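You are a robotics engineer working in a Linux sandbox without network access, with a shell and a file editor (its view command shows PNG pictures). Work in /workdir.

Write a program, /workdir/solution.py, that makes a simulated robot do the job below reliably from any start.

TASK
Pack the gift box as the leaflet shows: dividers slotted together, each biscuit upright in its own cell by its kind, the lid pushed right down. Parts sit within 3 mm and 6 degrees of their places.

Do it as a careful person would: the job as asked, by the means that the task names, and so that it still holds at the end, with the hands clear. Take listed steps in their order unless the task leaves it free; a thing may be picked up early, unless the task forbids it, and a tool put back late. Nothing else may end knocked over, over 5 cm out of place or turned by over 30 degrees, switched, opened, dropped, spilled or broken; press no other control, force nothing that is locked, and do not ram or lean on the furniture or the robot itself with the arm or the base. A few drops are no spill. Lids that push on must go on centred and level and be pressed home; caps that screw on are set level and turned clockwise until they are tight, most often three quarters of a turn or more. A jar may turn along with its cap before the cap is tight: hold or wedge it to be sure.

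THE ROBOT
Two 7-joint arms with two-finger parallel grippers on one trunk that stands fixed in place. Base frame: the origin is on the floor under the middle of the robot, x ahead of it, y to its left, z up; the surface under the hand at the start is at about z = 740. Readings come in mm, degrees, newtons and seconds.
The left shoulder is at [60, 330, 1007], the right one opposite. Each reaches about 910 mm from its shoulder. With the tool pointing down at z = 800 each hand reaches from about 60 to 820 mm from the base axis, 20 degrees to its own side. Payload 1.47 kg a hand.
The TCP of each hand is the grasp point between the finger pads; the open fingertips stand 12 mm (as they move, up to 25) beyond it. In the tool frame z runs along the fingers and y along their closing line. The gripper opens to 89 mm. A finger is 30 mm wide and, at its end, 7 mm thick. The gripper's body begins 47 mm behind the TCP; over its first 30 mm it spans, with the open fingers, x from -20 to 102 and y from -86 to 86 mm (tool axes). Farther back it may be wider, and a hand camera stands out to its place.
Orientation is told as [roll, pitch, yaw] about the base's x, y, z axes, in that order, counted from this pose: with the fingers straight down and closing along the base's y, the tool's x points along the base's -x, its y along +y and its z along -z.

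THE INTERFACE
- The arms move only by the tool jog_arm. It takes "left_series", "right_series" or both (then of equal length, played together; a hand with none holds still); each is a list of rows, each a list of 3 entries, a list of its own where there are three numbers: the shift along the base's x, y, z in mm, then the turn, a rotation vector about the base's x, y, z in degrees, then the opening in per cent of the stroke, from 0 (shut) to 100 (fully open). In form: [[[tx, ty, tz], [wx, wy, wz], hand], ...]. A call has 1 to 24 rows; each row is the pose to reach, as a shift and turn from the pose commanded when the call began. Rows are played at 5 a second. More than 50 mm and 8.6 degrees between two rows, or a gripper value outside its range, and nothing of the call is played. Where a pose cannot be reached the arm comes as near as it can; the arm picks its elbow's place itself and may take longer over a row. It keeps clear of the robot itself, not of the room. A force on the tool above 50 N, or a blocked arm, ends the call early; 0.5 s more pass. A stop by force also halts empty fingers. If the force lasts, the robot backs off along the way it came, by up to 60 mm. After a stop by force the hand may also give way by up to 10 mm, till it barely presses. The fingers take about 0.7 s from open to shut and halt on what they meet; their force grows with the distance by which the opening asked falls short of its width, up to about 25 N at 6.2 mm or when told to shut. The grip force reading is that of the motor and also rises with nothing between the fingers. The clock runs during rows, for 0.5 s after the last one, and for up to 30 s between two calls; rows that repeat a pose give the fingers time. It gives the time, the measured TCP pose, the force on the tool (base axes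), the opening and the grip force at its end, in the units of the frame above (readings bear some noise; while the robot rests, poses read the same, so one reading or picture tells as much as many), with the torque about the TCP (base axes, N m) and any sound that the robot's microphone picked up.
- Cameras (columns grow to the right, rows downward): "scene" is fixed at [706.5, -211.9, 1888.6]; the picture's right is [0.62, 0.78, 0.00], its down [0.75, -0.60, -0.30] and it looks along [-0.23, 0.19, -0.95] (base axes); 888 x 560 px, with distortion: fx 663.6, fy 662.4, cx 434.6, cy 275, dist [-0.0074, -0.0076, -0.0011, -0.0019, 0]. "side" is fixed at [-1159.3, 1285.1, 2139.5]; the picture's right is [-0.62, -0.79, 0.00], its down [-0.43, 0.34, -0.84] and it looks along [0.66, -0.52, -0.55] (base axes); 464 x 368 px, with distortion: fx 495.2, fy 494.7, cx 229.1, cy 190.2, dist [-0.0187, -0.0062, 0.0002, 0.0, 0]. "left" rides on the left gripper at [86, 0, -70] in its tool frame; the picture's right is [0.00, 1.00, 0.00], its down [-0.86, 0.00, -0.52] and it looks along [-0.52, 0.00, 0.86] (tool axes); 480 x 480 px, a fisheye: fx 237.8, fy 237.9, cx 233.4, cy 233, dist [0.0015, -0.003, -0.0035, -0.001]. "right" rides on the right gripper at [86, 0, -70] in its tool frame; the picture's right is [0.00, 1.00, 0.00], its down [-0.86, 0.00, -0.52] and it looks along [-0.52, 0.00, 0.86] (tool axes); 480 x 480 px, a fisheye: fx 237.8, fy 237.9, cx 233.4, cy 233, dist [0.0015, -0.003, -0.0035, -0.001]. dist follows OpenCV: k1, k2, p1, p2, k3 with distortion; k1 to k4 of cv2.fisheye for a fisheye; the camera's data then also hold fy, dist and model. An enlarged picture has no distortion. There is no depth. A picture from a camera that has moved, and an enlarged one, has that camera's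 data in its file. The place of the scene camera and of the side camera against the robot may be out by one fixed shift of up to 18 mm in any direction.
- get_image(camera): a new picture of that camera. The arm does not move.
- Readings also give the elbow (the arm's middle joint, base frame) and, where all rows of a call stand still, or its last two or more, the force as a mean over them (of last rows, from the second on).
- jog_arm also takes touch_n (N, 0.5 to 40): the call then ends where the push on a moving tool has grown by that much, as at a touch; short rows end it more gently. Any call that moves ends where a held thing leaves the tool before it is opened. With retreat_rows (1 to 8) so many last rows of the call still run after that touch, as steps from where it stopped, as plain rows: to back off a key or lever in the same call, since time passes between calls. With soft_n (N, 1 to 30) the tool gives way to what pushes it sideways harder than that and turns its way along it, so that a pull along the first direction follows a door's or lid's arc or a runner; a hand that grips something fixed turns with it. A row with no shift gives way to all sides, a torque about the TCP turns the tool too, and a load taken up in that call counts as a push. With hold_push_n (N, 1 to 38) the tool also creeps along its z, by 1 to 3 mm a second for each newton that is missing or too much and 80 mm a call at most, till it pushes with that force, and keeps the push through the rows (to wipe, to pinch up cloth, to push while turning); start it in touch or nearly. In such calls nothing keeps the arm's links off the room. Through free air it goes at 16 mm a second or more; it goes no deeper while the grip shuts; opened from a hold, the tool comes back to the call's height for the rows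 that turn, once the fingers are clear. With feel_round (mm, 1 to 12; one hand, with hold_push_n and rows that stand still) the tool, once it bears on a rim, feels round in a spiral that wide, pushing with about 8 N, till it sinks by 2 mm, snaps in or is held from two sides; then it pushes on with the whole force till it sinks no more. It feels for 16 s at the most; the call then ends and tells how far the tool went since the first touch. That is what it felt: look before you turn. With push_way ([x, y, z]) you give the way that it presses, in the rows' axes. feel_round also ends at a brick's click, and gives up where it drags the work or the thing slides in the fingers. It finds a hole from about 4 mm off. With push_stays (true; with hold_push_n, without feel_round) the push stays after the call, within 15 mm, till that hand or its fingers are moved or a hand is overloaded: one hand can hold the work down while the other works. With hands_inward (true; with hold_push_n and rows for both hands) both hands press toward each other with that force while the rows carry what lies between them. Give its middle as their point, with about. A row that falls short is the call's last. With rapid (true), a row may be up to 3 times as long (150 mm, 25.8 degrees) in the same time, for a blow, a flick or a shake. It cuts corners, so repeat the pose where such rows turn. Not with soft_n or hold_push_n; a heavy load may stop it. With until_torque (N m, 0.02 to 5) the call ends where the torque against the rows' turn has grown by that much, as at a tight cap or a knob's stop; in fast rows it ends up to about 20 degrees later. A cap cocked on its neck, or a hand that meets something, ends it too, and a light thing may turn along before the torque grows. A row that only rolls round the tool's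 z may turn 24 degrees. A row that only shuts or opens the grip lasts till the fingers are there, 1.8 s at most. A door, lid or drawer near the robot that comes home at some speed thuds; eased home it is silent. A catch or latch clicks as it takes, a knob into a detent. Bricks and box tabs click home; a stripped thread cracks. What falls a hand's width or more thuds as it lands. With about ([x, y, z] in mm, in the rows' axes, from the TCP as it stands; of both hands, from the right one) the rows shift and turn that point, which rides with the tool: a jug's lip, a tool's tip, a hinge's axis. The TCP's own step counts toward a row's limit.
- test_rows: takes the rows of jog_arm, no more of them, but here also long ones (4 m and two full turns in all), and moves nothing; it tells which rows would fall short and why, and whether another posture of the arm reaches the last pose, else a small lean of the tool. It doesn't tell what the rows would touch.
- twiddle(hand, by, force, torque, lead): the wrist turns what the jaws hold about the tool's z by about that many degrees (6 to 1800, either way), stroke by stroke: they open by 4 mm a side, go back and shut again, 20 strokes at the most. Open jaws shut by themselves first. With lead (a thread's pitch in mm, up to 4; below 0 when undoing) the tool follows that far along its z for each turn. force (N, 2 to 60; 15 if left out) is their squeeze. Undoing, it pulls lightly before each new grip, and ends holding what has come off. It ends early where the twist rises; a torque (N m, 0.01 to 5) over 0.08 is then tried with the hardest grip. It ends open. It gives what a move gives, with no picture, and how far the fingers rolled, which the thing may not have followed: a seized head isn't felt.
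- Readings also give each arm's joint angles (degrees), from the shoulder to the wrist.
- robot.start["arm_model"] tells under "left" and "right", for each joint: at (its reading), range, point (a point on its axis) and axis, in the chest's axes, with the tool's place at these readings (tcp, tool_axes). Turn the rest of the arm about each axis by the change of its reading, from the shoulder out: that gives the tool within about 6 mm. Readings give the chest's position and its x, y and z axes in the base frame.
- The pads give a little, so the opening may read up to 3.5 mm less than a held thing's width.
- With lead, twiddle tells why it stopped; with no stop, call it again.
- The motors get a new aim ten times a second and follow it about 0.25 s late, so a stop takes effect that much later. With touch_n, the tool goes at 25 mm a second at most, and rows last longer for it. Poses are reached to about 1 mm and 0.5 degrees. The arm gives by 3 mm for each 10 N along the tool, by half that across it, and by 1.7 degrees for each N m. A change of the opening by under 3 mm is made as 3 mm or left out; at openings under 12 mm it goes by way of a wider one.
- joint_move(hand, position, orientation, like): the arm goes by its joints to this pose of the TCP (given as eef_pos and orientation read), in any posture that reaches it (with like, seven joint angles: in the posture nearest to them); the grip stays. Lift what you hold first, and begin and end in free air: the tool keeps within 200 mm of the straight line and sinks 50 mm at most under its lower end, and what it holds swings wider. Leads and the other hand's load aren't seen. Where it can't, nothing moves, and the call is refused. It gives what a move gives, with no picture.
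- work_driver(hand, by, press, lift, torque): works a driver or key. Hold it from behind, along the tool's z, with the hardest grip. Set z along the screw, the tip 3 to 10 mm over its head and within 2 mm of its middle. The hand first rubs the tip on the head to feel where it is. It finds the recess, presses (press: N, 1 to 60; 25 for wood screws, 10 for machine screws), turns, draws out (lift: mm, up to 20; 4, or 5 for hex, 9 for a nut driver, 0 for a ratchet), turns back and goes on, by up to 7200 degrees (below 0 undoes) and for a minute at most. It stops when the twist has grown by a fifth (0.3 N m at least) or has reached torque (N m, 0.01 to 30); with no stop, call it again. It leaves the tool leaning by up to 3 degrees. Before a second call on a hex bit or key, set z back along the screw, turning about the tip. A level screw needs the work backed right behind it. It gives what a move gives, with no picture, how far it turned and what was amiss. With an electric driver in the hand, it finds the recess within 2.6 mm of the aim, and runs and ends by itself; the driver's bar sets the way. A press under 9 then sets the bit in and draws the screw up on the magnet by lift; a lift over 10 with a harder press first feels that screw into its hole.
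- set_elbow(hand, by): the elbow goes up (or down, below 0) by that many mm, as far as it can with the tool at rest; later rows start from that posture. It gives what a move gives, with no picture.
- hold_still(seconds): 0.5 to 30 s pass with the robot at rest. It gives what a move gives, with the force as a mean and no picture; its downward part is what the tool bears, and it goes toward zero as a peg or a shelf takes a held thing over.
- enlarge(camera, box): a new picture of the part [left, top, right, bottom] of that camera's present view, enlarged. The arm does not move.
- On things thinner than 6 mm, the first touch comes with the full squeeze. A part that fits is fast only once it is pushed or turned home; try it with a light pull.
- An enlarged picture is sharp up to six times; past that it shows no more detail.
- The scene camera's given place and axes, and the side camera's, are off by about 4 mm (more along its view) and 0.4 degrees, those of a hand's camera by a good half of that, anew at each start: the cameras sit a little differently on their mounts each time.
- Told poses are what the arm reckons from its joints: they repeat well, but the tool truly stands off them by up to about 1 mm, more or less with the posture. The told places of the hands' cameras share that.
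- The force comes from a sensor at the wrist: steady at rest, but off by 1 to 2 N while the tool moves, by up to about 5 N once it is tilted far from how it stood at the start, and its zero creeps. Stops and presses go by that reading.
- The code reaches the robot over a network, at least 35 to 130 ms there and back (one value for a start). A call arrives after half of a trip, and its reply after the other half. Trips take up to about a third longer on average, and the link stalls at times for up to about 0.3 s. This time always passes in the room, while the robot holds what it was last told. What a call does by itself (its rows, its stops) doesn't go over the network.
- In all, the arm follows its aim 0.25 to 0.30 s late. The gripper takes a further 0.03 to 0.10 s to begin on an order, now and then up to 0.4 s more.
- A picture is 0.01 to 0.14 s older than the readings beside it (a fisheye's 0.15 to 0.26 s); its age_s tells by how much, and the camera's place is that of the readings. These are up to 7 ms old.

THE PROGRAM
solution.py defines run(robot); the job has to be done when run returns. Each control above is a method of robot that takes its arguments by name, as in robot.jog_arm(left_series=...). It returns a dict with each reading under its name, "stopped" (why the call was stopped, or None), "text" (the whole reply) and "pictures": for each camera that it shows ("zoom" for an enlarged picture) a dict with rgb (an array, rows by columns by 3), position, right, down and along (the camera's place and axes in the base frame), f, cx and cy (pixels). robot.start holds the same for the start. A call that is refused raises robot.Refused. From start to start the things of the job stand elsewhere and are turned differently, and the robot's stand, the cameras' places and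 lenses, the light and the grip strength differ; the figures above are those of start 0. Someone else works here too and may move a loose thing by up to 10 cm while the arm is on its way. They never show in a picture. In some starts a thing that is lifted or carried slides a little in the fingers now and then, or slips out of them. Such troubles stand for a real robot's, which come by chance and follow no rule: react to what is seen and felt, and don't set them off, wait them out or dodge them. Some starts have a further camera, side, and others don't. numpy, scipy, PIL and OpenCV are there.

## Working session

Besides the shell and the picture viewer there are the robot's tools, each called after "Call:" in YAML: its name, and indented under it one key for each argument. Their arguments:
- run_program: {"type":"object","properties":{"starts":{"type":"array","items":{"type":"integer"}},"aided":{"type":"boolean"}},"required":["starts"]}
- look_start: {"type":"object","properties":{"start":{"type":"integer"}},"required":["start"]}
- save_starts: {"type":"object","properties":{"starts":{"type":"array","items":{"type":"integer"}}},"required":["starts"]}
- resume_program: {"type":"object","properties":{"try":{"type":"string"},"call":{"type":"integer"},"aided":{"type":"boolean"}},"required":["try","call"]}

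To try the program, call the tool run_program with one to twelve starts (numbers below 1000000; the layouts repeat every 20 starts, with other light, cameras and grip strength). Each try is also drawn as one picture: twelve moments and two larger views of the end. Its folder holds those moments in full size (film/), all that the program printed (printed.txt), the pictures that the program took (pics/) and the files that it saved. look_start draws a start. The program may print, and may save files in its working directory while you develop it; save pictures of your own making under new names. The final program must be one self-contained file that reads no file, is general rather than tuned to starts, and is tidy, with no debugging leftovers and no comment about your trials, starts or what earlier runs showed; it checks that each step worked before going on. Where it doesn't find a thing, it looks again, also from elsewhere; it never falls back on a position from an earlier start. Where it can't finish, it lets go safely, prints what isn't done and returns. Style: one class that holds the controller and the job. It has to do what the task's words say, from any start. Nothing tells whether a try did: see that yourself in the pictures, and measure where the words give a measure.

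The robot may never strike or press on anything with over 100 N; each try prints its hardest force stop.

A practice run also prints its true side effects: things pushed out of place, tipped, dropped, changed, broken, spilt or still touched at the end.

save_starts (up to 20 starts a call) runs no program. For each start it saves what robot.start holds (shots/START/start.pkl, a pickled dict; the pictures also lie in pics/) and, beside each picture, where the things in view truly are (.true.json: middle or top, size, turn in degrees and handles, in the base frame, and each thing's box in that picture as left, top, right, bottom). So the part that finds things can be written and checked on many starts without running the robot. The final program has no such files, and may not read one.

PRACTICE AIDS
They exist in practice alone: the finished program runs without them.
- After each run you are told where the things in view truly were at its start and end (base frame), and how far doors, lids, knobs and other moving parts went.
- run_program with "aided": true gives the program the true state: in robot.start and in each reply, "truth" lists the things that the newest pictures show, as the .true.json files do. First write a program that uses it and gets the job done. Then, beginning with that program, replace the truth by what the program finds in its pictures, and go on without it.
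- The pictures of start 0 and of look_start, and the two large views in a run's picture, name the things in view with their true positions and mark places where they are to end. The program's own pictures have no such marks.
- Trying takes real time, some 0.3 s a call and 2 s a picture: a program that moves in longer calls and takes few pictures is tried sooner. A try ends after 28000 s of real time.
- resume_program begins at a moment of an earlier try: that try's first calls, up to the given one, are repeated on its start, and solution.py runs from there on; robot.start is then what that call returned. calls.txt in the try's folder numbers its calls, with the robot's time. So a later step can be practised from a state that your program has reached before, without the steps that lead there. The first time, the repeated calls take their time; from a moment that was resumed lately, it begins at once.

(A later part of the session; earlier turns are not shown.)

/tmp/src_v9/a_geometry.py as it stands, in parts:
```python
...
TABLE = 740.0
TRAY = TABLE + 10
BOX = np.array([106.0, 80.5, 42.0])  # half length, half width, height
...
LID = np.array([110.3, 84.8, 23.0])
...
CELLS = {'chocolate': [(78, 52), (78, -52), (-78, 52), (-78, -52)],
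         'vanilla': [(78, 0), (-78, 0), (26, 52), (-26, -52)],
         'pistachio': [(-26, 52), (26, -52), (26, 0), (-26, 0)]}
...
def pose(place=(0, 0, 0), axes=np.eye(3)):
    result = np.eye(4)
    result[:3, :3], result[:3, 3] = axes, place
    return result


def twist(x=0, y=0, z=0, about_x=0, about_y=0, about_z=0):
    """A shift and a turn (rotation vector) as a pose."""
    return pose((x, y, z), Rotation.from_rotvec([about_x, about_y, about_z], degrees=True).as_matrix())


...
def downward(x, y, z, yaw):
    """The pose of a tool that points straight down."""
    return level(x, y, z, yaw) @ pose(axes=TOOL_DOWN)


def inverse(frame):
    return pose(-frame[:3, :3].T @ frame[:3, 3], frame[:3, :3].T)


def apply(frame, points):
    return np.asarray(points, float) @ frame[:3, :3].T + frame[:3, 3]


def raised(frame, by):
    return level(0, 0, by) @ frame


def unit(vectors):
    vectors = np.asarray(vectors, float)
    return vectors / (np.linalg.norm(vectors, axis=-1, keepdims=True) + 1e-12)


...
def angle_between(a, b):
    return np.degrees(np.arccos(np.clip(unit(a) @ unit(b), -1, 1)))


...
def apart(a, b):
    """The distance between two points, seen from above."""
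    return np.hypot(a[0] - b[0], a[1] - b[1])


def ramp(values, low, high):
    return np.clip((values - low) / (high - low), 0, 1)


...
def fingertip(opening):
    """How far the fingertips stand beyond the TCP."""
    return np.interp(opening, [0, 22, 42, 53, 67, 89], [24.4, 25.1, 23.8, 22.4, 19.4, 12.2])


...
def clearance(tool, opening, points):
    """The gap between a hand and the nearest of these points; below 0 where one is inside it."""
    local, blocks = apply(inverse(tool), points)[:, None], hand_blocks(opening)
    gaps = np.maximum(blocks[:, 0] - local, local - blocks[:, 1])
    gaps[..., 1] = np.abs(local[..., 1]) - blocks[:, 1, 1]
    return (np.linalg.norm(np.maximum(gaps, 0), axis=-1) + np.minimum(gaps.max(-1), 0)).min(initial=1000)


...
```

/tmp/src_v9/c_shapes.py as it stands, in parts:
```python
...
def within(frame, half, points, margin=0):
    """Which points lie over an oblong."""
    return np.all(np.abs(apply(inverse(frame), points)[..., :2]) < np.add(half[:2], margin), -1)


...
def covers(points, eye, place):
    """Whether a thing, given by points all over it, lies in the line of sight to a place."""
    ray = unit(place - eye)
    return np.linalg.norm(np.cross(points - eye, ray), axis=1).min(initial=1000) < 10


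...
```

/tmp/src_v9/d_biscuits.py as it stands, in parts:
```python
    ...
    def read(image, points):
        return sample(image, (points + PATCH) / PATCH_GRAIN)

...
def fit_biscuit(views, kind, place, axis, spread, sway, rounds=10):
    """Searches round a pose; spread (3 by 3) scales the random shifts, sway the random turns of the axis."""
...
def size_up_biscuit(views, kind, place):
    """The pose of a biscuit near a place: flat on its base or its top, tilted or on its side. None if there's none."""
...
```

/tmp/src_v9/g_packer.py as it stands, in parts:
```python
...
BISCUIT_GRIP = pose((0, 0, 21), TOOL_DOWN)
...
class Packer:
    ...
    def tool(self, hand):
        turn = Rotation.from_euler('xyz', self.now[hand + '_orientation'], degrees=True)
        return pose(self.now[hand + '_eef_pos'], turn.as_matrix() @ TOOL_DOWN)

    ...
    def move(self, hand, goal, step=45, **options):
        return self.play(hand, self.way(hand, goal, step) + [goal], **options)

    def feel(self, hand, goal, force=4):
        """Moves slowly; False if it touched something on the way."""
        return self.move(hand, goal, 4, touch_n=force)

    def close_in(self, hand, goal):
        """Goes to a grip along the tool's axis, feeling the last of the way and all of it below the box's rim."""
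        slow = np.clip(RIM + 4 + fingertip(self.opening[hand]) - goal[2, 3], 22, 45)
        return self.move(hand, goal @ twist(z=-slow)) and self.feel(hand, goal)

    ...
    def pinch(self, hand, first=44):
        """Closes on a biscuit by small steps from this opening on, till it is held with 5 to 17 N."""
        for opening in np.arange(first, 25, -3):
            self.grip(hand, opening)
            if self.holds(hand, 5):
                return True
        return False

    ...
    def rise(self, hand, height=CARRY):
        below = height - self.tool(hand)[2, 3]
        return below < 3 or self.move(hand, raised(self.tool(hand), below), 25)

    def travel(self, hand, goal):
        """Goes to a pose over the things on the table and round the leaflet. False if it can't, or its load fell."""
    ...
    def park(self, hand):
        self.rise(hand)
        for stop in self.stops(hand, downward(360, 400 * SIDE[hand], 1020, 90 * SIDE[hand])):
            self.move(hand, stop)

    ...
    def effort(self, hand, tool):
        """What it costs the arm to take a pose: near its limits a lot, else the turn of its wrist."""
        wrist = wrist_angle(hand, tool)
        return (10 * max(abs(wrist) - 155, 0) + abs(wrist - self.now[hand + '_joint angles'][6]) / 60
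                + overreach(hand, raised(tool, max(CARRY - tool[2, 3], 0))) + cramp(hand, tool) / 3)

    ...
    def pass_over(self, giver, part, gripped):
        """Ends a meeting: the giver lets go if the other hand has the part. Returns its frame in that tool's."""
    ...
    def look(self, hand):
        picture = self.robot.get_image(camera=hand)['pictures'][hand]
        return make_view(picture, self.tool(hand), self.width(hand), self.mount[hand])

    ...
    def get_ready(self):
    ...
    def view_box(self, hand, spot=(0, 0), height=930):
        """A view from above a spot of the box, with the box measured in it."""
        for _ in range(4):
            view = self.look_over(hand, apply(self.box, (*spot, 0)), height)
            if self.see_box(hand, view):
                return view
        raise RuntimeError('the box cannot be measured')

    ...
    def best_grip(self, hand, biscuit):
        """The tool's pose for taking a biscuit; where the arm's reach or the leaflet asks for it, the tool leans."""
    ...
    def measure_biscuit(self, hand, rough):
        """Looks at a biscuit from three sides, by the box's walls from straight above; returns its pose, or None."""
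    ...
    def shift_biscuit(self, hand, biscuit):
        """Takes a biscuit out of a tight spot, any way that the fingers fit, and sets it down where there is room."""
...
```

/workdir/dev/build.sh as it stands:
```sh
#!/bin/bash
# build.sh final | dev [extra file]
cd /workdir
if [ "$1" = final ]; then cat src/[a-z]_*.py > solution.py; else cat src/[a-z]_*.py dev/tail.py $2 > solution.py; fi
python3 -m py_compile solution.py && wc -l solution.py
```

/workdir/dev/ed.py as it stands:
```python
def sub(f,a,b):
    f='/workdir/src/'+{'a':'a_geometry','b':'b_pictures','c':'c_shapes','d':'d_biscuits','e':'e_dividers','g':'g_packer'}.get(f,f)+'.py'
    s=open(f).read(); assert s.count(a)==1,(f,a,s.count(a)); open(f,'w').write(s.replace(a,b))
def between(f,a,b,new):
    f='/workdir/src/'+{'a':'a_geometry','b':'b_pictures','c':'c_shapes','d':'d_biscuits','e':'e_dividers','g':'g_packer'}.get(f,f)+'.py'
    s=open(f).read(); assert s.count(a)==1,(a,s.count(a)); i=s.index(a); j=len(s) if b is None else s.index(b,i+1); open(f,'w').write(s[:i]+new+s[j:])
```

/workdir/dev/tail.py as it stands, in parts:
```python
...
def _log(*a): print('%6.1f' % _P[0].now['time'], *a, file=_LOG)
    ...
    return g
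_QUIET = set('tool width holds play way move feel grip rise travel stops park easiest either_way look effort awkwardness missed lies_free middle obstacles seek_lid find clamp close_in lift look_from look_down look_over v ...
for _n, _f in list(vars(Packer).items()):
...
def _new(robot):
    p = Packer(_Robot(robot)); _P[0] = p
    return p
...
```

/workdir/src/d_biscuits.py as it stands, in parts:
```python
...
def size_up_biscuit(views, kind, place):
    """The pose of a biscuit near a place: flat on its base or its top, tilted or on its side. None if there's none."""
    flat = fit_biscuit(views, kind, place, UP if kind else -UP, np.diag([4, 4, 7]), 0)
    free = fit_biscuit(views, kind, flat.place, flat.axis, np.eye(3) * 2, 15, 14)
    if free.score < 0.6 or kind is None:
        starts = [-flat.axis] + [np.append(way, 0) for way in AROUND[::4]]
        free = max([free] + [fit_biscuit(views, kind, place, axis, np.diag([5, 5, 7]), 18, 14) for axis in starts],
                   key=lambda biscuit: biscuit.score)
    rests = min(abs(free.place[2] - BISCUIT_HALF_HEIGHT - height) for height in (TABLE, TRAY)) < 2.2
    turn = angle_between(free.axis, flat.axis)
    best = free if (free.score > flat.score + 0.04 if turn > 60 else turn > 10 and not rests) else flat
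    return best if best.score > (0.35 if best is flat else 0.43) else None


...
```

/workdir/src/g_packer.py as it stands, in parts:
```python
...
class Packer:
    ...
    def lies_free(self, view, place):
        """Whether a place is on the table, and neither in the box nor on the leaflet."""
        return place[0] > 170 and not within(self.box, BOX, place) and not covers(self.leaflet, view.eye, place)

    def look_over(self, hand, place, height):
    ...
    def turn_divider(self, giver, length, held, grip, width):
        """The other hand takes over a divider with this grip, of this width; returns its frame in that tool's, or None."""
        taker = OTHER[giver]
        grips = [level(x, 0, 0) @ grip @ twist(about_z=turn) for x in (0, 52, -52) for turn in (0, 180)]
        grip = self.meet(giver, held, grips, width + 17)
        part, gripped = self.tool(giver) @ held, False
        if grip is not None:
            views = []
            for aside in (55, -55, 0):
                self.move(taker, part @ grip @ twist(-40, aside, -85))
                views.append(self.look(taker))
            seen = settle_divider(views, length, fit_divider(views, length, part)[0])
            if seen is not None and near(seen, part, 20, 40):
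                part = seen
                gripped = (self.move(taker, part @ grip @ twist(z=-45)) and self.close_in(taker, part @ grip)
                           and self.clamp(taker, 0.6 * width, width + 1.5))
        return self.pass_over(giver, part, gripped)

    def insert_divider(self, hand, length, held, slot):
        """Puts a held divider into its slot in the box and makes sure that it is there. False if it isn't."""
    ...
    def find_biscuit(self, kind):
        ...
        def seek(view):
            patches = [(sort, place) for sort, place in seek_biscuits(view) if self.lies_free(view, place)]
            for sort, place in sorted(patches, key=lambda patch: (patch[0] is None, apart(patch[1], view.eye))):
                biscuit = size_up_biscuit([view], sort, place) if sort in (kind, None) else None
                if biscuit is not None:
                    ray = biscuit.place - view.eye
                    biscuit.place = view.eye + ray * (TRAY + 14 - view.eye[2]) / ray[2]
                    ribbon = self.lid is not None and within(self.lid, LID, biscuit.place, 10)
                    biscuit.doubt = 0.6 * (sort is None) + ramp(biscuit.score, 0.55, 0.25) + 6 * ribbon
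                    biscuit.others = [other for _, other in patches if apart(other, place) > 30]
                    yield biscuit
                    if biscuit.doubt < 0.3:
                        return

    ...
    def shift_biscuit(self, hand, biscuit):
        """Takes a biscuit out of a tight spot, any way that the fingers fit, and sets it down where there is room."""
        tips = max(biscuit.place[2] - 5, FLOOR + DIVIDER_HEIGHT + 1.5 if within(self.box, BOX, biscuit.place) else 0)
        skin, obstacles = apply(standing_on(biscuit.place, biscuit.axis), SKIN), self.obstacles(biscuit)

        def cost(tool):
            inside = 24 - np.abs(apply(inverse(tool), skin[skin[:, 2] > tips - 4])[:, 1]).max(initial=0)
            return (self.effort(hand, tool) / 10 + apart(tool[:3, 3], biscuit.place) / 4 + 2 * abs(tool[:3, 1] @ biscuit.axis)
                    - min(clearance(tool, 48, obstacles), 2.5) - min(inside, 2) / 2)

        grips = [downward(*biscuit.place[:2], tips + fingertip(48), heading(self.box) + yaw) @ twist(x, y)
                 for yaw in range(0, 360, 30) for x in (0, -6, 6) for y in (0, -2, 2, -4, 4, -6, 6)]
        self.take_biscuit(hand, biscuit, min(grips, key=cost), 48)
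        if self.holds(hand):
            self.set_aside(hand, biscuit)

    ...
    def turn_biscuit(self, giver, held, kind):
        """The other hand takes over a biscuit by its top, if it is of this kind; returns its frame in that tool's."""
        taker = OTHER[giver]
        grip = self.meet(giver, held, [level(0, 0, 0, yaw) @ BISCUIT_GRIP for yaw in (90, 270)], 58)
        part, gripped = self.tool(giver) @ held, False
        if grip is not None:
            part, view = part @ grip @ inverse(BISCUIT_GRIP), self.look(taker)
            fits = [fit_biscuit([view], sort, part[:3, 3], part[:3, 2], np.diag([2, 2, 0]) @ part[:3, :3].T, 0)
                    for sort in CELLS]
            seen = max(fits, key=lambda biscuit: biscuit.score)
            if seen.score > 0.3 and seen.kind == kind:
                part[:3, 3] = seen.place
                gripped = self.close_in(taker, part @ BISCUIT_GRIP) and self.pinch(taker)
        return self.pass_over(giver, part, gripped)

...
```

View /workdir/v/m.png

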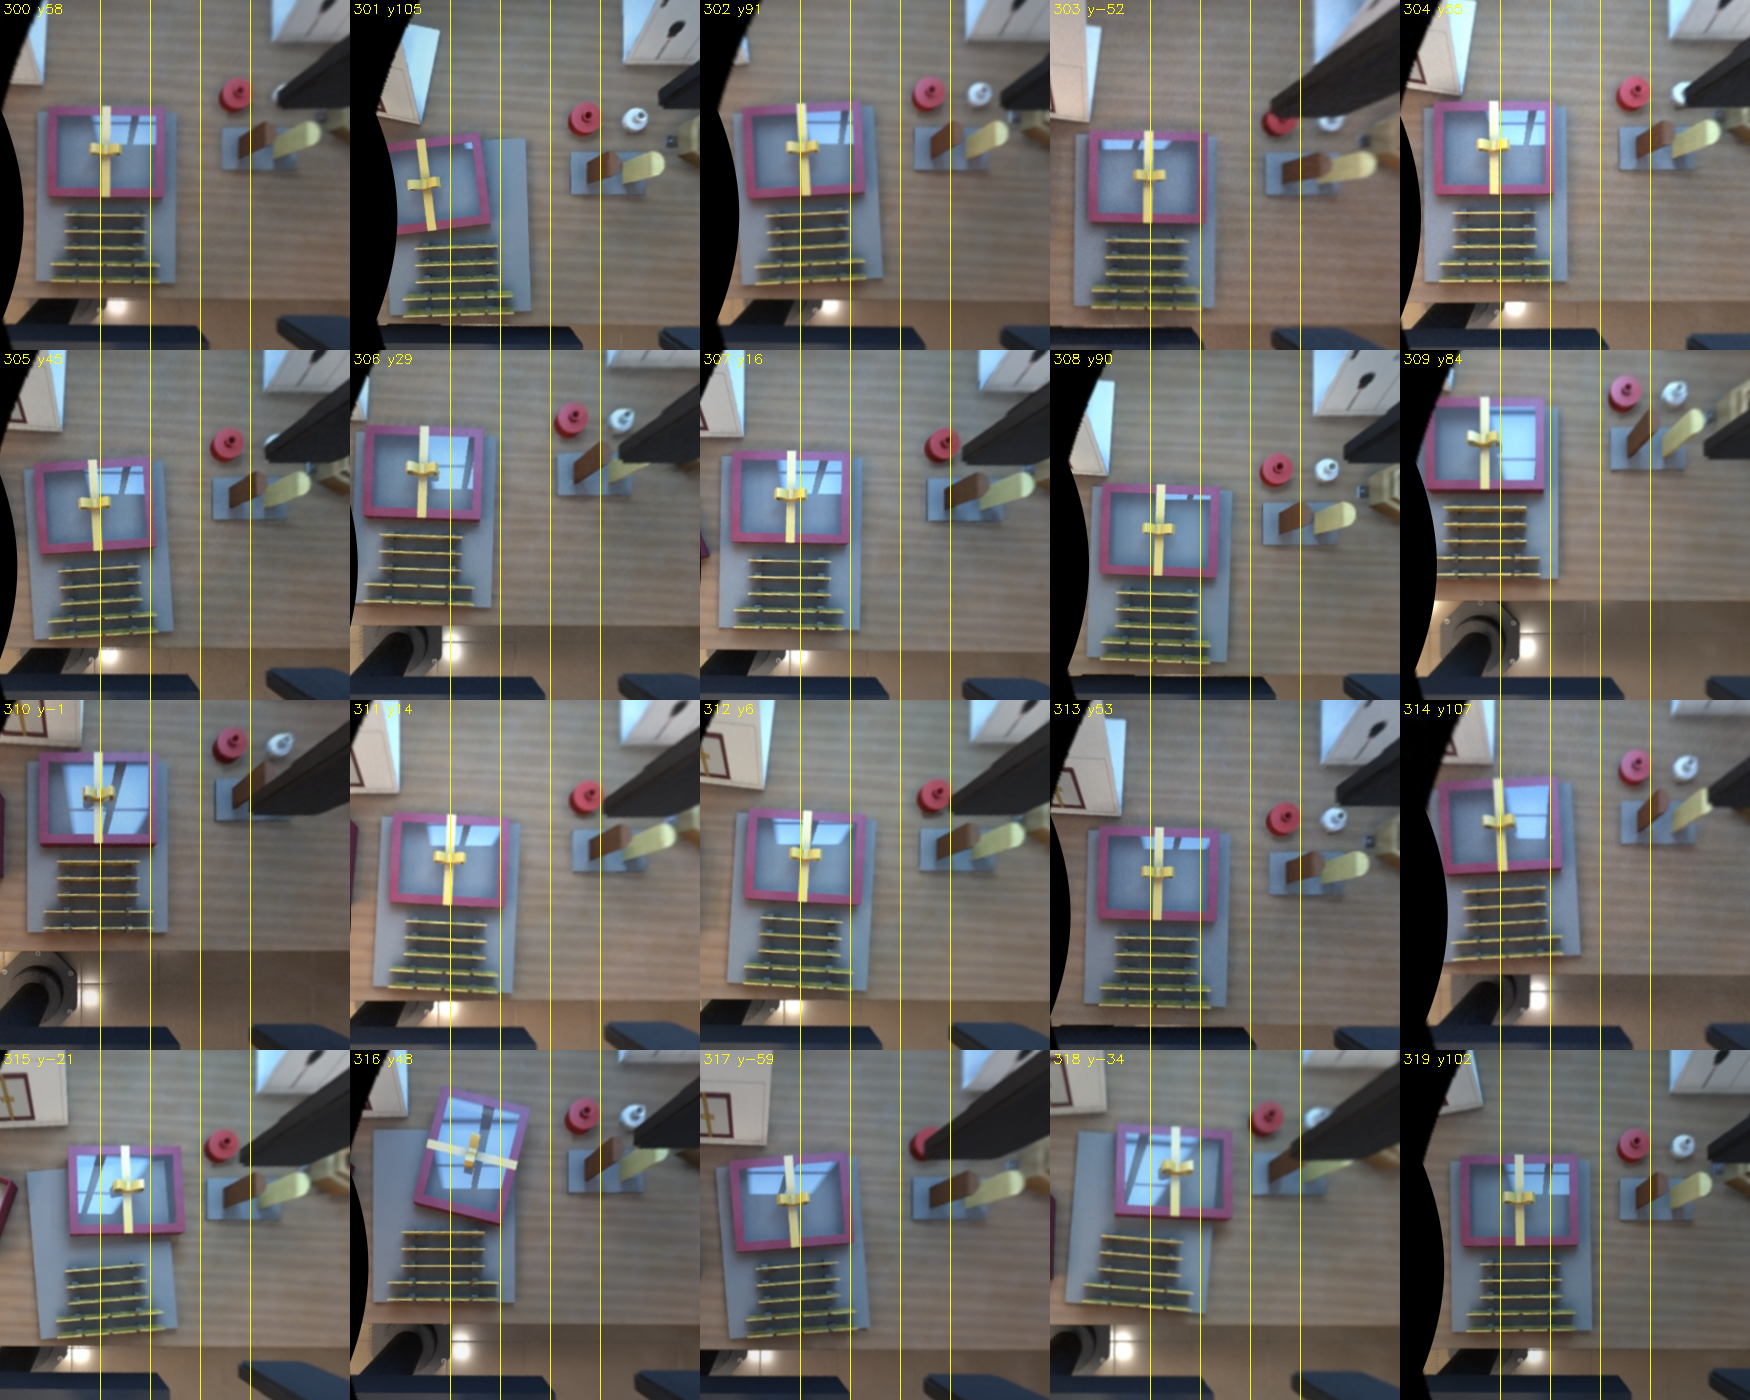

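```bash
cd /workdir && python3 - <<'E'
exec(open('dev/ed.py').read())
sub('g','''        """Whether a place is on the table, and neither in the box nor on the leaflet."""
        return place[0] > 170 and not within(self.box, BOX, place) and not covers(self.leaflet, view.eye, place)
''','''        """Whether a place is on this job's part of the table, and neither in the box nor on the leaflet."""
        return (place[0] > 170 and place[1] > self.box[1, 3] - 450 and not within(self.box, BOX, place)
                and not covers(self.leaflet, view.eye, place))

    def look_across(self, hand, tool, aside):
        """Views from so far to either side of a pose in free air, and from the pose itself."""
        views = []
        for y in (aside, -aside, 0):
            self.move(hand, tool @ twist(y=y))
            views.append(self.look(hand))
        return views
''')
sub('g','''            views = []
            for aside in (55, -55, 0):
                self.move(taker, part @ grip @ twist(-40, aside, -85))
                views.append(self.look(taker))
''','''            views = self.look_across(taker, part @ grip @ twist(-40, 0, -85), 55)
''')
between('g','''            part, view = part @ grip @ inverse(BISCUIT_GRIP), self.look(taker)''','''        return self.pass_over(giver, part, gripped)

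    def place_biscuit''','''            part = part @ grip @ inverse(BISCUIT_GRIP)
            views = self.look_across(taker, part @ BISCUIT_GRIP @ twist(z=-60), 80)
            seen = max((fit_biscuit(views, sort, part[:3, 3], part[:3, 2], np.eye(3) * 2, 15, 14) for sort in CELLS),
                       key=lambda biscuit: biscuit.score)
            tilt = angle_between(part[:3, 2], seen.axis)
            if seen.score > 0.3 and seen.kind == kind and tilt < 55:
                part = pose(seen.place, (twist(0, 0, 0, *unit(np.cross(part[:3, 2], seen.axis)) * tilt) @ part)[:3, :3])
                gripped = (self.move(taker, part @ BISCUIT_GRIP @ twist(z=-45)) and self.close_in(taker, part @ BISCUIT_GRIP)
                           and self.pinch(taker))
''')
sub('d','''    """The pose of a biscuit near a place: flat on its base or its top, tilted or on its side. None if there's none."""''',
'''    """The likeliest pose of a biscuit near a place: flat on its base or its top, tilted or on its side."""''')
sub('d','''    return best if best.score > (0.35 if best is flat else 0.43) else None
''','''    best.sure = best.score > (0.35 if best is flat else 0.43)
    return best
''')
between('g','''                biscuit = size_up_biscuit([view], sort, place) if sort in (kind, None) else None''','''                    biscuit.others = [other''','''                biscuit = size_up_biscuit([view], sort, place) if sort in (kind, None) else None
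                if biscuit and (biscuit.sure or sort):
                    ray = (biscuit.place if biscuit.sure else place) - view.eye
                    biscuit.place = view.eye + ray * (TRAY + 14 - view.eye[2]) / ray[2]
                    ribbon = self.lid is not None and within(self.lid, LID, biscuit.place, 10)
                    biscuit.doubt = 0.6 * (sort is None) + ramp(biscuit.score, 0.55, 0.25) + (not biscuit.sure) + 6 * ribbon
''')
sub('g','''        if biscuit is not None:
            biscuit.others = rough.others
            biscuit.grip = self.best_grip(hand, biscuit)
        return biscuit
''','''        if not biscuit.sure:
            return None
        biscuit.others = rough.others
        biscuit.grip = self.best_grip(hand, biscuit)
        return biscuit
''')
sub('g','''for x in (0, -6, 6) for y in (0, -2, 2, -4, 4, -6, 6)]''','''for x in (0, -6, 6) for y in range(-10, 11)]''')
E
cat > dev/p_corner.py <<'E'
def run(robot):
    p = _new(robot)
    p.get_ready()
    p.vacated = [np.array([304, 401, 766.]), np.array([413, 373, 766.])]
    p.empty = p.empty[4:]
    for k in range(4):
        p.view_box('left')
        t = [t for t in p.now.get('truth') or p.robot.pic['truth'] if 'biscuit' in t['name'] and within(p.box, BOX, t['centre']) and t['tilt'] > 30]
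        if not t: break
        b = p.measure_biscuit('left', SimpleNamespace(kind=None, place=np.array(t[0]['centre']), others=[]))
        _log('TRUE', t[0]['centre'], t[0]['tilt'], 'box frame', apply(inverse(p.box), t[0]['centre']))
        if b: p.shift_biscuit('left', b)
    p.park('left')
E
dev/build.sh dev dev/p_corner.py; grep -n "^27[01] " runs/033_start315/calls.txt
```

```text
1653 solution.py
270:270 427.4 s jog_arm
271:271 427.5 s get_image
```

Call:
resume_program:
  try: "033_start315"
  call: 270
  aided: true

```text
start 315: the program ran to its end; ended at 581 s after 81 calls; force stops 0; side effects: none; picture: runs/034_start315/film.png
truly, at the start (base frame, mm): gift box middle [537.0, -21.0, 761.0], turned -110.0 degrees; long divider middle [290.0, -335.0, 762.0], turned -85.0 degrees; long divider middle [321.0, -332.0, 762.0], turned -85.0 degrees; short divider middle [352.0, -329.0, 762.0], turned -85.0 degrees; short divider middle [383.0, -327.0, 762.0], turned -85.0 degrees; short divider middle [414.0, -324.0, 762.0], turned -85.0 degrees; chocolate sandwich biscuit middle [304.0, 401.0, 766.0], turned -111.0 degrees; vanilla sandwich biscuit middle [319.0, 255.0, 766.0], turned -26.0 degrees; pistachio sandwich biscuit middle [298.0, 137.0, 761.0], turned -19.0 degrees; chocolate sandwich biscuit middle [413.0, 373.0, 766.0], turned 157.0 degrees; vanilla sandwich biscuit middle [410.0, 288.0, 766.0], turned -180.0 degrees; pistachio sandwich biscuit middle [381.0, 164.0, 766.0], turned -50.0 degrees; pistachio sandwich biscuit middle [467.0, 195.0, 766.0], turned -113.0 degrees; vanilla sandwich biscuit middle [486.0, 286.0, 766.0], turned -111.0 degrees; chocolate sandwich biscuit middle [488.0, 484.0, 756.0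], turned -165.0 degrees; pistachio sandwich biscuit middle [588.0, 179.0, 766.0], turned 40.0 degrees
truly, at the end (base frame, mm): gift box middle [537.0, -21.0, 761.0], turned -110.0 degrees; long divider middle [512.0, -12.0, 756.0], turned -110.0 degrees; long divider middle [561.0, -30.0, 756.0], turned -110.0 degrees; short divider middle [519.0, -70.0, 756.0], turned -20.0 degrees; short divider middle [554.0, 28.0, 756.0], turned -21.0 degrees; short divider middle [536.0, -21.0, 756.0], turned -20.0 degrees; chocolate sandwich biscuit middle [460.0, -76.0, 760.0], turned -151.0 degrees; vanilla sandwich biscuit middle [319.0, 255.0, 766.0], turned -26.0 degrees; pistachio sandwich biscuit middle [298.0, 137.0, 761.0], turned -18.0 degrees; chocolate sandwich biscuit middle [513.0, 71.0, 760.0], turned 125.0 degrees; vanilla sandwich biscuit middle [410.0, 288.0, 766.0], turned -180.0 degrees; pistachio sandwich biscuit middle [381.0, 164.0, 766.0], turned -50.0 degrees; pistachio sandwich biscuit middle [467.0, 195.0, 766.0], turned -113.0 degrees; vanilla sandwich biscuit middle [486.0, 286.0, 766.0], turned -111.0 degrees; chocolate sandwich biscuit middle [567.0, -115.0, 764.0], turned 70.0 degrees; pistachio sandwich biscuit middle [588.0, 179.0, 766.0], turned 40.0 degrees
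```

```bash
cd /workdir && grep -v "awkward\|  gap\|> gap\|< gap\|fit_shape\|see_box" runs/034_start315/log.txt | tail -60 | cut -c1-230
```

```text
 459.2 > calibrate right
 468.2   look v7 call 20 right T(535.4 -20.6 960.5|-11.9 t0.2) w 88.8 J3 -6
 471.5   look v8 call 22 right T(536.6 -20.8 864.7|-102.0 t0.3) w 88.8 J3 -18
 474.8   look v9 call 24 right T(535.7 -20.3 959.8|168.4 t0.2) w 88.8 J3 -33
 478.1   look v10 call 26 right T(535.8 -20.0 865.7|77.9 t0.2) w 88.8 J3 -47
 478.1   mount [-1.24 -0.62 -9.05] [-0.1   0.01  0.01] T(536.4 -20.4 740.0|69.7 t0.0) 0.99
 478.1 < calibrate = None
 478.1 < get_ready = None
 488.1   look v11 call 30 left T(555.9 31.2 929.5|69.6 t0.2) w 88.8 J3 -48
 488.1 > measure_biscuit left R([ 567. -115.  764.])
 490.4   look v12 call 32 left T(573.9 9.0 854.3|40.8 t0.1) w 58.0 J3 -39
 492.0   look v13 call 34 left T(625.4 -79.5 853.8|40.4 t0.2) w 58.0 J3 -32
 493.4   look v14 call 36 left T(632.3 -59.3 844.3|40.6 t0.4) w 58.0 J3 -32
 493.4   size_up_biscuit [v12 v13 v14] None [ 567. -115.  764.] = B(None [ 566.1 -114.3  764.4] t98 s1.10)
 493.4 < measure_biscuit = B(None [ 566.1 -114.3  764.4] t98 s1.10)
 493.4 TRUE [567.0, -115.0, 764.0] 93 box frame [-79.26 -61.19  24.  ]
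 493.4 > shift_biscuit left B(None [ 566.1 -114.3  764.4] t98 s1.10)
 493.4 > take_biscuit left B(None [ 566.1 -114.3  764.4] t98 s1.10) T(566.1 -114.3 792.5|160.2 t0.0) 48
 509.1   call 39 left [566.4, -113.2, 805.4] [-0.1, -0.1, 160.2] F [-1.1, 1.4, 1.9] M [-0.11, -0.1, -0.01] w 48.0 stopped in row 5 (left hand): the force on the tool changed by as much as was asked; the commanded pose now lies on 
 511.6 < take_biscuit = None
 511.6 < shift_biscuit = None
 514.6   look v15 call 43 left T(484.8 -1.8 930.1|160.2 t0.1) w 48.0 J3 -69
 514.6 > measure_biscuit left R([ 567. -115.  764.])
 516.8   look v16 call 45 left T(442.7 -107.3 853.8|130.6 t0.3) w 58.0 J3 -53
 518.8   look v17 call 47 left T(579.6 8.6 854.1|130.6 t0.2) w 58.0 J3 -50
 520.5   look v18 call 49 left T(510.4 -49.8 844.1|130.5 t0.1) w 58.0 J3 -52
 520.5   size_up_biscuit [v16 v17 v18] None [ 567. -115.  764.] = B(None [ 567.  -114.   765.7] t106 s0.86)
 520.5 < measure_biscuit = B(None [ 567.  -114.   765.7] t106 s0.86)
 520.5 TRUE [567.0, -115.0, 764.0] 93 box frame [-77.88 -61.55  24.  ]
 520.5 > shift_biscuit left B(None [ 567.  -114.   765.7] t106 s0.86)
 520.5 > take_biscuit left B(None [ 567.  -114.   765.7] t106 s0.86) T(567.0 -114.0 792.5|160.1 t0.0) 48
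 530.2   call 52 left [567.6, -114.1, 805.4] [0.2, 0.0, 160.2] F [-1.1, 0.7, 1.4] M [-0.04, -0.09, -0.01] w 48.0 stopped in row 5 (left hand): the force on the tool changed by as much as was asked; the commanded pose now lies on t
 532.6 < take_biscuit = None
 532.6 < shift_biscuit = None
 535.9   look v19 call 56 left T(483.2 -1.6 928.8|160.2 t0.2) w 48.0 J3 -68
 535.9 > measure_biscuit left R([ 567. -115.  764.])
 538.0   look v20 call 58 left T(443.2 -109.1 854.4|130.4 t0.3) w 58.0 J3 -52
 540.1   look v21 call 60 left T(579.7 9.3 854.5|130.4 t0.3) w 58.0 J3 -51
 541.8   look v22 call 62 left T(510.8 -50.2 843.6|130.4 t0.2) w 58.0 J3 -52
 541.8   size_up_biscuit [v20 v21 v22] None [ 567. -115.  764.] = B(None [ 565.9 -114.   763.5] t105 s0.89)
 541.8 < measure_biscuit = B(None [ 565.9 -114.   763.5] t105 s0.89)
 541.8 TRUE [567.0, -115.0, 764.0] 93 box frame [-78.48 -61.99  24.  ]
 541.8 > shift_biscuit left B(None [ 565.9 -114.   763.5] t105 s0.89)
 541.8 > take_biscuit left B(None [ 565.9 -114.   763.5] t105 s0.89) T(565.9 -114.0 792.5|160.3 t0.0) 48
 551.8   call 65 left [566.0, -114.0, 805.4] [0.1, 0.2, 160.0] F [-0.7, 0.6, 1.4] M [-0.06, -0.11, 0.01] w 48.0 stopped in row 5 (left hand): the force on the tool changed by as much as was asked; the commanded pose now lies on th
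 554.1 < take_biscuit = None
 554.1 < shift_biscuit = None
 557.1   look v23 call 69 left T(483.5 -1.8 930.1|160.5 t0.1) w 48.0 J3 -65
 557.1 > measure_biscuit left R([ 567. -115.  764.])
 559.3   look v24 call 71 left T(443.7 -129.7 853.8|140.5 t0.4) w 58.0 J3 -50
 561.2   look v25 call 73 left T(557.8 9.4 854.0|140.7 t0.2) w 58.0 J3 -51
 562.8   look v26 call 75 left T(500.4 -61.4 844.4|140.5 t0.4) w 58.0 J3 -51
 562.8   size_up_biscuit [v24 v25 v26] None [ 567. -115.  764.] = B(None [ 566.1 -114.5  762.8] t101 s1.02)
 562.8 < measure_biscuit = B(None [ 566.1 -114.5  762.8] t101 s1.02)
 562.8 TRUE [567.0, -115.0, 764.0] 93 box frame [-80.19 -61.14  24.  ]
 562.8 > shift_biscuit left B(None [ 566.1 -114.5  762.8] t101 s1.02)
 562.8 > take_biscuit left B(None [ 566.1 -114.5  762.8] t101 s1.02) T(566.1 -114.5 792.5|160.3 t0.0) 48
 574.1   call 78 left [566.0, -113.9, 805.4] [0.1, 0.1, 160.3] F [-0.4, 0.6, 1.0] M [-0.03, -0.04, -0.01] w 48.0 stopped in row 5 (left hand): the force on the tool changed by as much as was asked; the commanded pose now lies on t
 576.5 < take_biscuit = None
 576.5 < shift_biscuit = None
```

```bash
cd /workdir && python3 - <<'E'
exec(open('dev/ed.py').read())
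sub('g','''            return (self.effort(hand, tool) / 10 + apart(tool[:3, 3], biscuit.place) / 4 + 2 * abs(tool[:3, 1] @ biscuit.axis)
                    - min(clearance(tool, 48, obstacles), 2.5) - min(inside, 2) / 2)
''','''            outside = clearance(tool, 48, obstacles)
            return (self.effort(hand, tool) / 10 + apart(tool[:3, 3], biscuit.place) / 4 + 2 * abs(tool[:3, 1] @ biscuit.axis)
                    - min(inside, 2) / 2 - min(outside, 2.5) / 2 - 4 * min(outside + 0.5, 0))
''')
E
dev/build.sh dev dev/p_corner.py
```

```text
1654 solution.py
```

Call:
resume_program:
  try: "033_start315"
  call: 270
  aided: true

```text
start 315: the program ran to its end; ended at 590 s after 81 calls; force stops 0; side effects: none; picture: runs/035_start315/film.png
truly, at the start (base frame, mm): gift box middle [537.0, -21.0, 761.0], turned -110.0 degrees; long divider middle [290.0, -335.0, 762.0], turned -85.0 degrees; long divider middle [321.0, -332.0, 762.0], turned -85.0 degrees; short divider middle [352.0, -329.0, 762.0], turned -85.0 degrees; short divider middle [383.0, -327.0, 762.0], turned -85.0 degrees; short divider middle [414.0, -324.0, 762.0], turned -85.0 degrees; chocolate sandwich biscuit middle [304.0, 401.0, 766.0], turned -111.0 degrees; vanilla sandwich biscuit middle [319.0, 255.0, 766.0], turned -26.0 degrees; pistachio sandwich biscuit middle [298.0, 137.0, 761.0], turned -19.0 degrees; chocolate sandwich biscuit middle [413.0, 373.0, 766.0], turned 157.0 degrees; vanilla sandwich biscuit middle [410.0, 288.0, 766.0], turned -180.0 degrees; pistachio sandwich biscuit middle [381.0, 164.0, 766.0], turned -50.0 degrees; pistachio sandwich biscuit middle [467.0, 195.0, 766.0], turned -113.0 degrees; vanilla sandwich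 biscuit middle [486.0, 286.0, 766.0], turned -111.0 degrees; chocolate sandwich biscuit middle [488.0, 484.0, 756.0], turned -165.0 degrees; pistachio sandwich biscuit middle [588.0, 179.0, 766.0], turned 40.0 degrees
truly, at the end (base frame, mm): gift box middle [537.0, -19.0, 761.0], turned -110.0 degrees; long divider middle [512.0, -10.0, 756.0], turned -110.0 degrees; long divider middle [561.0, -28.0, 756.0], turned -110.0 degrees; short divider middle [519.0, -68.0, 756.0], turned -20.0 degrees; short divider middle [554.0, 30.0, 756.0], turned -20.0 degrees; short divider middle [536.0, -19.0, 756.0], turned -20.0 degrees; chocolate sandwich biscuit middle [460.0, -75.0, 760.0], turned -151.0 degrees; vanilla sandwich biscuit middle [319.0, 255.0, 766.0], turned -26.0 degrees; pistachio sandwich biscuit middle [298.0, 137.0, 761.0], turned -18.0 degrees; chocolate sandwich biscuit middle [513.0, 73.0, 760.0], turned 126.0 degrees; vanilla sandwich biscuit middle [410.0, 288.0, 766.0], turned -180.0 degrees; pistachio sandwich biscuit middle [381.0, 164.0, 766.0], turned -50.0 degrees; pistachio sandwich biscuit middle [467.0, 195.0, 766.0], turned -113.0 degrees; vanilla sandwich biscuit middle [486.0, 286.0, 766.0], turned -111.0 degrees; chocolate sandwich biscuit middle [568.0, -113.0, 764.0], turned 70.0 degrees; pistachio sandwich biscuit middle [588.0, 179.0, 766.0], turned 40.0 degrees
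```

```bash
cd /workdir && grep -v "awkward\|  gap\|> gap\|< gap\|fit_shape\|see_box\|look v" runs/035_start315/log.txt | tail -40 | cut -c1-200
```

```text
 458.7 > calibrate right
 478.4   mount [-0.45 -0.27 -8.88] [ 0.01 -0.21 -0.02] T(536.4 -20.2 740.0|69.7 t0.0) 0.98
 478.4 < calibrate = None
 478.4 < get_ready = None
 488.1 > measure_biscuit left R([ 567. -115.  764.])
 493.2   size_up_biscuit [v12 v13 v14] None [ 567. -115.  764.] = B(None [ 565.9 -113.6  765.6] t98 s1.07)
 493.2 < measure_biscuit = B(None [ 565.9 -113.6  765.6] t98 s1.07)
 493.2 TRUE [567.0, -115.0, 764.0] 93 box frame [-77.48 -61.3   24.  ]
 493.2 > shift_biscuit left B(None [ 565.9 -113.6  765.6] t98 s1.07)
 493.2 > take_biscuit left B(None [ 565.9 -113.6  765.6] t98 s1.07) T(571.6 -115.7 792.5|160.0 t0.0) 48
 509.1   call 39 left [571.8, -116.3, 805.7] [0.0, -0.2, 159.9] F [-0.1, 0.1, 1.2] M [-0.03, -0.04, -0.01] w 48.0 stopped in row 5 (left hand): the force on the tool changed by as much as was asked; t
 511.5 < take_biscuit = None
 511.5 < shift_biscuit = None
 514.5 > measure_biscuit left R([ 567. -115.  764.])
 520.6   size_up_biscuit [v16 v17 v18] None [ 567. -115.  764.] = B(None [ 565.8 -114.1  766.4] t105 s0.93)
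 520.6 < measure_biscuit = B(None [ 565.8 -114.1  766.4] t105 s0.93)
 520.6 TRUE [567.0, -115.0, 764.0] 93 box frame [-78.39 -61.44  24.  ]
 520.6 > shift_biscuit left B(None [ 565.8 -114.1  766.4] t105 s0.93)
 520.6 > take_biscuit left B(None [ 565.8 -114.1  766.4] t105 s0.93) T(571.4 -116.2 792.5|160.2 t0.0) 48
 534.6   call 52 left [571.4, -116.4, 805.4] [-0.1, 0.0, 160.0] F [-0.5, 0.5, 1.0] M [-0.03, -0.05, 0.0] w 48.0 stopped in row 5 (left hand): the force on the tool changed by as much as was asked; the
 537.0 < take_biscuit = None
 537.0 < shift_biscuit = None
 540.2 > measure_biscuit left R([ 568. -115.  764.])
 546.4   size_up_biscuit [v20 v21 v22] None [ 568. -115.  764.] = B(None [ 566.2 -114.9  765.7] t100 s0.97)
 546.4 < measure_biscuit = B(None [ 566.2 -114.9  765.7] t100 s0.97)
 546.4 TRUE [568.0, -115.0, 764.0] 93 box frame [-77.58 -63.08  24.  ]
 546.4 > shift_biscuit left B(None [ 566.2 -114.9  765.7] t100 s0.97)
 546.4 > take_biscuit left B(None [ 566.2 -114.9  765.7] t100 s0.97) T(566.2 -114.9 792.5|160.2 t0.0) 48
 557.0   call 65 left [565.5, -115.7, 802.8] [0.1, 0.0, 160.2] F [-0.8, 0.1, 0.5] M [-0.01, -0.1, 0.0] w 48.0 stopped in row 6 (left hand): the force on the tool changed by as much as was asked; the c
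 559.6 < take_biscuit = None
 559.6 < shift_biscuit = None
 562.6 > measure_biscuit left R([ 568. -113.  764.])
 568.9   size_up_biscuit [v24 v25 v26] None [ 568. -113.  764.] = B(None [ 566.8 -112.6  766.8] t100 s0.98)
 568.9 < measure_biscuit = B(None [ 566.8 -112.6  766.8] t100 s0.98)
 568.9 TRUE [568.0, -113.0, 764.0] 93 box frame [-79.99 -61.48  24.  ]
 568.9 > shift_biscuit left B(None [ 566.8 -112.6  766.8] t100 s0.98)
 568.9 > take_biscuit left B(None [ 566.8 -112.6  766.8] t100 s0.98) T(572.4 -114.6 792.5|160.6 t0.0) 48
 582.7   call 78 left [572.1, -115.0, 805.4] [0.0, 0.0, 160.5] F [-0.6, 0.5, 0.9] M [-0.04, -0.13, 0.0] w 48.0 stopped in row 4 (left hand): the force on the tool changed by as much as was asked; the 
 585.0 < take_biscuit = None
 585.0 < shift_biscuit = None
```

```bash
cd /workdir && sed -i 's/p.empty = p.empty\[4:\]/p.empty = p.empty[3:]/' dev/p_corner.py && sed -i "s/^_QUIET = set('tool /_QUIET = set('gap way_out look_across tool /" dev/tail.py && dev/build.sh dev dev/p_corner.py
```

```text
1654 solution.py
```

Call:
resume_program:
  try: "033_start315"
  call: 270
  aided: true

```text
start 315: the program ran to its end; ended at 608 s after 93 calls; force stops 0; side effects: none; picture: runs/036_start315/film.png
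truly, at the start (base frame, mm): gift box middle [537.0, -21.0, 761.0], turned -110.0 degrees; long divider middle [290.0, -335.0, 762.0], turned -85.0 degrees; long divider middle [321.0, -332.0, 762.0], turned -85.0 degrees; short divider middle [352.0, -329.0, 762.0], turned -85.0 degrees; short divider middle [383.0, -327.0, 762.0], turned -85.0 degrees; short divider middle [414.0, -324.0, 762.0], turned -85.0 degrees; chocolate sandwich biscuit middle [304.0, 401.0, 766.0], turned -111.0 degrees; vanilla sandwich biscuit middle [319.0, 255.0, 766.0], turned -26.0 degrees; pistachio sandwich biscuit middle [298.0, 137.0, 761.0], turned -19.0 degrees; chocolate sandwich biscuit middle [413.0, 373.0, 766.0], turned 157.0 degrees; vanilla sandwich biscuit middle [410.0, 288.0, 766.0], turned -180.0 degrees; pistachio sandwich biscuit middle [381.0, 164.0, 766.0], turned -50.0 degrees; pistachio sandwich biscuit middle [467.0, 195.0, 766.0], turned -113.0 degrees; vanilla sandwich biscuit middle [486.0, 286.0, 766.0], turned -111.0 degrees; chocolate sandwich biscuit middle [488.0, 484.0, 756.0], turned -165.0 degrees; pistachio sandwich biscuit middle [588.0, 179.0, 766.0], turned 40.0 degrees
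truly, at the end (base frame, mm): gift box middle [537.0, -19.0, 761.0], turned -109.0 degrees; long divider middle [512.0, -11.0, 756.0], turned -109.0 degrees; long divider middle [562.0, -27.0, 756.0], turned -110.0 degrees; short divider middle [520.0, -68.0, 756.0], turned -16.0 degrees; short divider middle [554.0, 30.0, 756.0], turned -19.0 degrees; short divider middle [537.0, -19.0, 756.0], turned -18.0 degrees; chocolate sandwich biscuit middle [461.0, -75.0, 760.0], turned -151.0 degrees; vanilla sandwich biscuit middle [319.0, 255.0, 766.0], turned -26.0 degrees; pistachio sandwich biscuit middle [298.0, 137.0, 761.0], turned -18.0 degrees; chocolate sandwich biscuit middle [513.0, 72.0, 760.0], turned 126.0 degrees; vanilla sandwich biscuit middle [410.0, 288.0, 766.0], turned -180.0 degrees; pistachio sandwich biscuit middle [381.0, 164.0, 766.0], turned -50.0 degrees; pistachio sandwich biscuit middle [467.0, 195.0, 766.0], turned -113.0 degrees; vanilla sandwich biscuit middle [486.0, 286.0, 766.0], turned -111.0 degrees; chocolate sandwich biscuit middle [571.0, -105.0, 764.0], turned 74.0 degrees; pistachio sandwich biscuit middle [588.0, 179.0, 766.0], turned 40.0 degrees
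```

```bash
cd /workdir && grep -v "fit_shape\|see_box\|look v\|size_up" runs/036_start315/log.txt | tail -32 | cut -c1-170
```

```text
 493.2 TRUE [567.0, -115.0, 764.0] 93 box frame [-78.43 -60.79  24.  ]
 493.2 > shift_biscuit left B(None [ 566.1 -114.7  765.7] t97 s1.09)
 493.2 > take_biscuit left B(None [ 566.1 -114.7  765.7] t97 s1.09) T(568.8 -107.1 792.5|160.1 t0.0) 48
 507.2   call 39 left [568.7, -107.7, 797.7] [-0.1, 0.0, 160.2] F [-0.5, 0.7, 1.0] M [-0.06, -0.08, -0.01] w 48.0 stopped in row 7 (left hand): the force on the tool chan
 510.0 < take_biscuit = None
 510.0 < shift_biscuit = None
 513.0 > measure_biscuit left R([ 567. -115.  764.])
 519.1 < measure_biscuit = B(None [ 566.3 -113.3  765.2] t105 s0.93)
 519.1 TRUE [567.0, -115.0, 764.0] 93 box frame [-78.7  -61.16  24.  ]
 519.1 > shift_biscuit left B(None [ 566.3 -113.3  765.2] t105 s0.93)
 519.1 > take_biscuit left B(None [ 566.3 -113.3  765.2] t105 s0.93) T(568.7 -106.7 792.5|160.2 t0.0) 48
 533.0   call 52 left [568.6, -106.7, 797.6] [0.0, 0.6, 160.2] F [-0.9, 0.7, 2.1] M [-0.1, 0.0, -0.03] w 48.0 stopped in row 7 (left hand): the force on the tool changed 
 535.7 < take_biscuit = None
 535.7 < shift_biscuit = None
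 538.7 > measure_biscuit left R([ 568. -114.  764.])
 547.0 < measure_biscuit = B(None [ 567.2 -112.5  766.9] t101 s0.99)
 547.0 TRUE [568.0, -114.0, 764.0] 94 box frame [-78.8  -61.42  24.  ]
 547.0 > shift_biscuit left B(None [ 567.2 -112.5  766.9] t101 s0.99)
 547.0 > take_biscuit left B(None [ 567.2 -112.5  766.9] t101 s0.99) T(569.5 -106.0 792.5|160.3 t0.0) 48
 560.7   call 65 left [569.3, -106.5, 797.3] [0.3, 0.0, 160.5] F [-0.7, 0.6, 1.2] M [-0.05, -0.07, -0.01] w 48.0 stopped in row 7 (left hand): the force on the tool chang
 567.5   call 71 left [569.0, -106.8, 842.0] [0.4, 0.0, 160.4] F [-0.6, 0.1, 0.4] M [-0.02, -0.08, 0.0] w 31.2 stopped in row 3 (left hand): the held thing left the tool;
 571.2 < take_biscuit = None
 571.2 < shift_biscuit = None
 573.0 > measure_biscuit left R([ 570. -107.  764.])
 579.0 < measure_biscuit = B(None [ 568.3 -107.5  763.9] t101 s0.92)
 579.0 TRUE [570.0, -107.0, 764.0] 95 box frame [-72.33 -60.37  24.  ]
 579.0 > shift_biscuit left B(None [ 568.3 -107.5  763.9] t101 s0.92)
 579.0 > take_biscuit left B(None [ 568.3 -107.5  763.9] t101 s0.92) T(569.3 -104.7 792.5|160.5 t0.0) 48
 592.1   call 84 left [569.4, -104.7, 797.5] [-0.1, 0.3, 160.5] F [-0.7, 0.5, 0.5] M [-0.06, -0.05, 0.0] w 48.0 stopped in row 7 (left hand): the force on the tool change
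 601.9   call 91 left [569.7, -104.6, 839.7] [-0.3, 0.3, 160.5] F [-0.4, 0.1, 0.0] M [-0.01, -0.05, 0.0] w 27.6 stopped in row 2 (left hand): the held thing left the tool
 603.6 < take_biscuit = None
 603.6 < shift_biscuit = None
```

```bash
cd /workdir && cat > dev/p_probe.py <<'E'
def run(robot):
    p = _new(robot)
    p.get_ready()
    p.opening['left'] = 48
    p.view_box('left')
    def probe(x, y, yaw):
        goal = p.box @ downward(x, y, 769.5 - TABLE + fingertip(48), yaw)
        p.travel('left', raised(goal, 22))
        p.feel('left', goal)
        _log('PROBE', x, y, yaw, 'tips', round(p.tool('left')[2, 3] - fingertip(48), 1), apply(inverse(p.box), p.tool('left')[:3, 3]))
    for x in (-73, -72, -71, -70, -69, -68, -67, -66, -64): probe(x, 0, 90)
    for y in (-64, -63, -62, -61, -60, -59, -57): probe(0, y, 90)
    p.rise('left')
    p.park('left')
E
dev/build.sh dev dev/p_probe.py
```

```text
1655 solution.py
```

Call:
resume_program:
  try: "033_start315"
  call: 270
  aided: true

```text
start 315: the program ran to its end; ended at 556 s after 79 calls; force stops 0; side effects: none; picture: runs/037_start315/film.png
truly, at the start (base frame, mm): gift box middle [537.0, -21.0, 761.0], turned -110.0 degrees; long divider middle [290.0, -335.0, 762.0], turned -85.0 degrees; long divider middle [321.0, -332.0, 762.0], turned -85.0 degrees; short divider middle [352.0, -329.0, 762.0], turned -85.0 degrees; short divider middle [383.0, -327.0, 762.0], turned -85.0 degrees; short divider middle [414.0, -324.0, 762.0], turned -85.0 degrees; chocolate sandwich biscuit middle [304.0, 401.0, 766.0], turned -111.0 degrees; vanilla sandwich biscuit middle [319.0, 255.0, 766.0], turned -26.0 degrees; pistachio sandwich biscuit middle [298.0, 137.0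, 761.0], turned -19.0 degrees; chocolate sandwich biscuit middle [413.0, 373.0, 766.0], turned 157.0 degrees; vanilla sandwich biscuit middle [410.0, 288.0, 766.0], turned -180.0 degrees; pistachio sandwich biscuit middle [381.0, 164.0, 766.0], turned -50.0 degrees; pistachio sandwich biscuit middle [467.0, 195.0, 766.0], turned -113.0 degrees; vanilla sandwich biscuit middle [486.0, 286.0, 766.0], turned -111.0 degrees; chocolate sandwich biscuit middle [488.0, 484.0, 756.0], turned -165.0 degrees; pistachio sandwich biscuit middle [588.0, 179.0, 766.0], turned 40.0 degrees
truly, at the end (base frame, mm): gift box middle [537.0, -21.0, 761.0], turned -110.0 degrees; long divider middle [513.0, -13.0, 756.0], turned -110.0 degrees; long divider middle [562.0, -30.0, 756.0], turned -110.0 degrees; short divider middle [519.0, -70.0, 756.0], turned -20.0 degrees; short divider middle [555.0, 28.0, 756.0], turned -20.0 degrees; short divider middle [537.0, -21.0, 756.0], turned -20.0 degrees; chocolate sandwich biscuit middle [460.0, -77.0, 760.0], turned -151.0 degrees; vanilla sandwich biscuit middle [319.0, 255.0, 766.0], turned -26.0 degrees; pistachio sandwich biscuit middle [298.0, 137.0, 761.0], turned -18.0 degrees; chocolate sandwich biscuit middle [514.0, 70.0, 760.0], turned 125.0 degrees; vanilla sandwich biscuit middle [410.0, 288.0, 766.0], turned -180.0 degrees; pistachio sandwich biscuit middle [381.0, 164.0, 766.0], turned -50.0 degrees; pistachio sandwich biscuit middle [467.0, 195.0, 766.0], turned -113.0 degrees; vanilla sandwich biscuit middle [486.0, 286.0, 766.0], turned -111.0 degrees; chocolate sandwich biscuit middle [568.0, -116.0, 764.0], turned 70.0 degrees; pistachio sandwich biscuit middle [588.0, 179.0, 766.0], turned 40.0 degrees
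```

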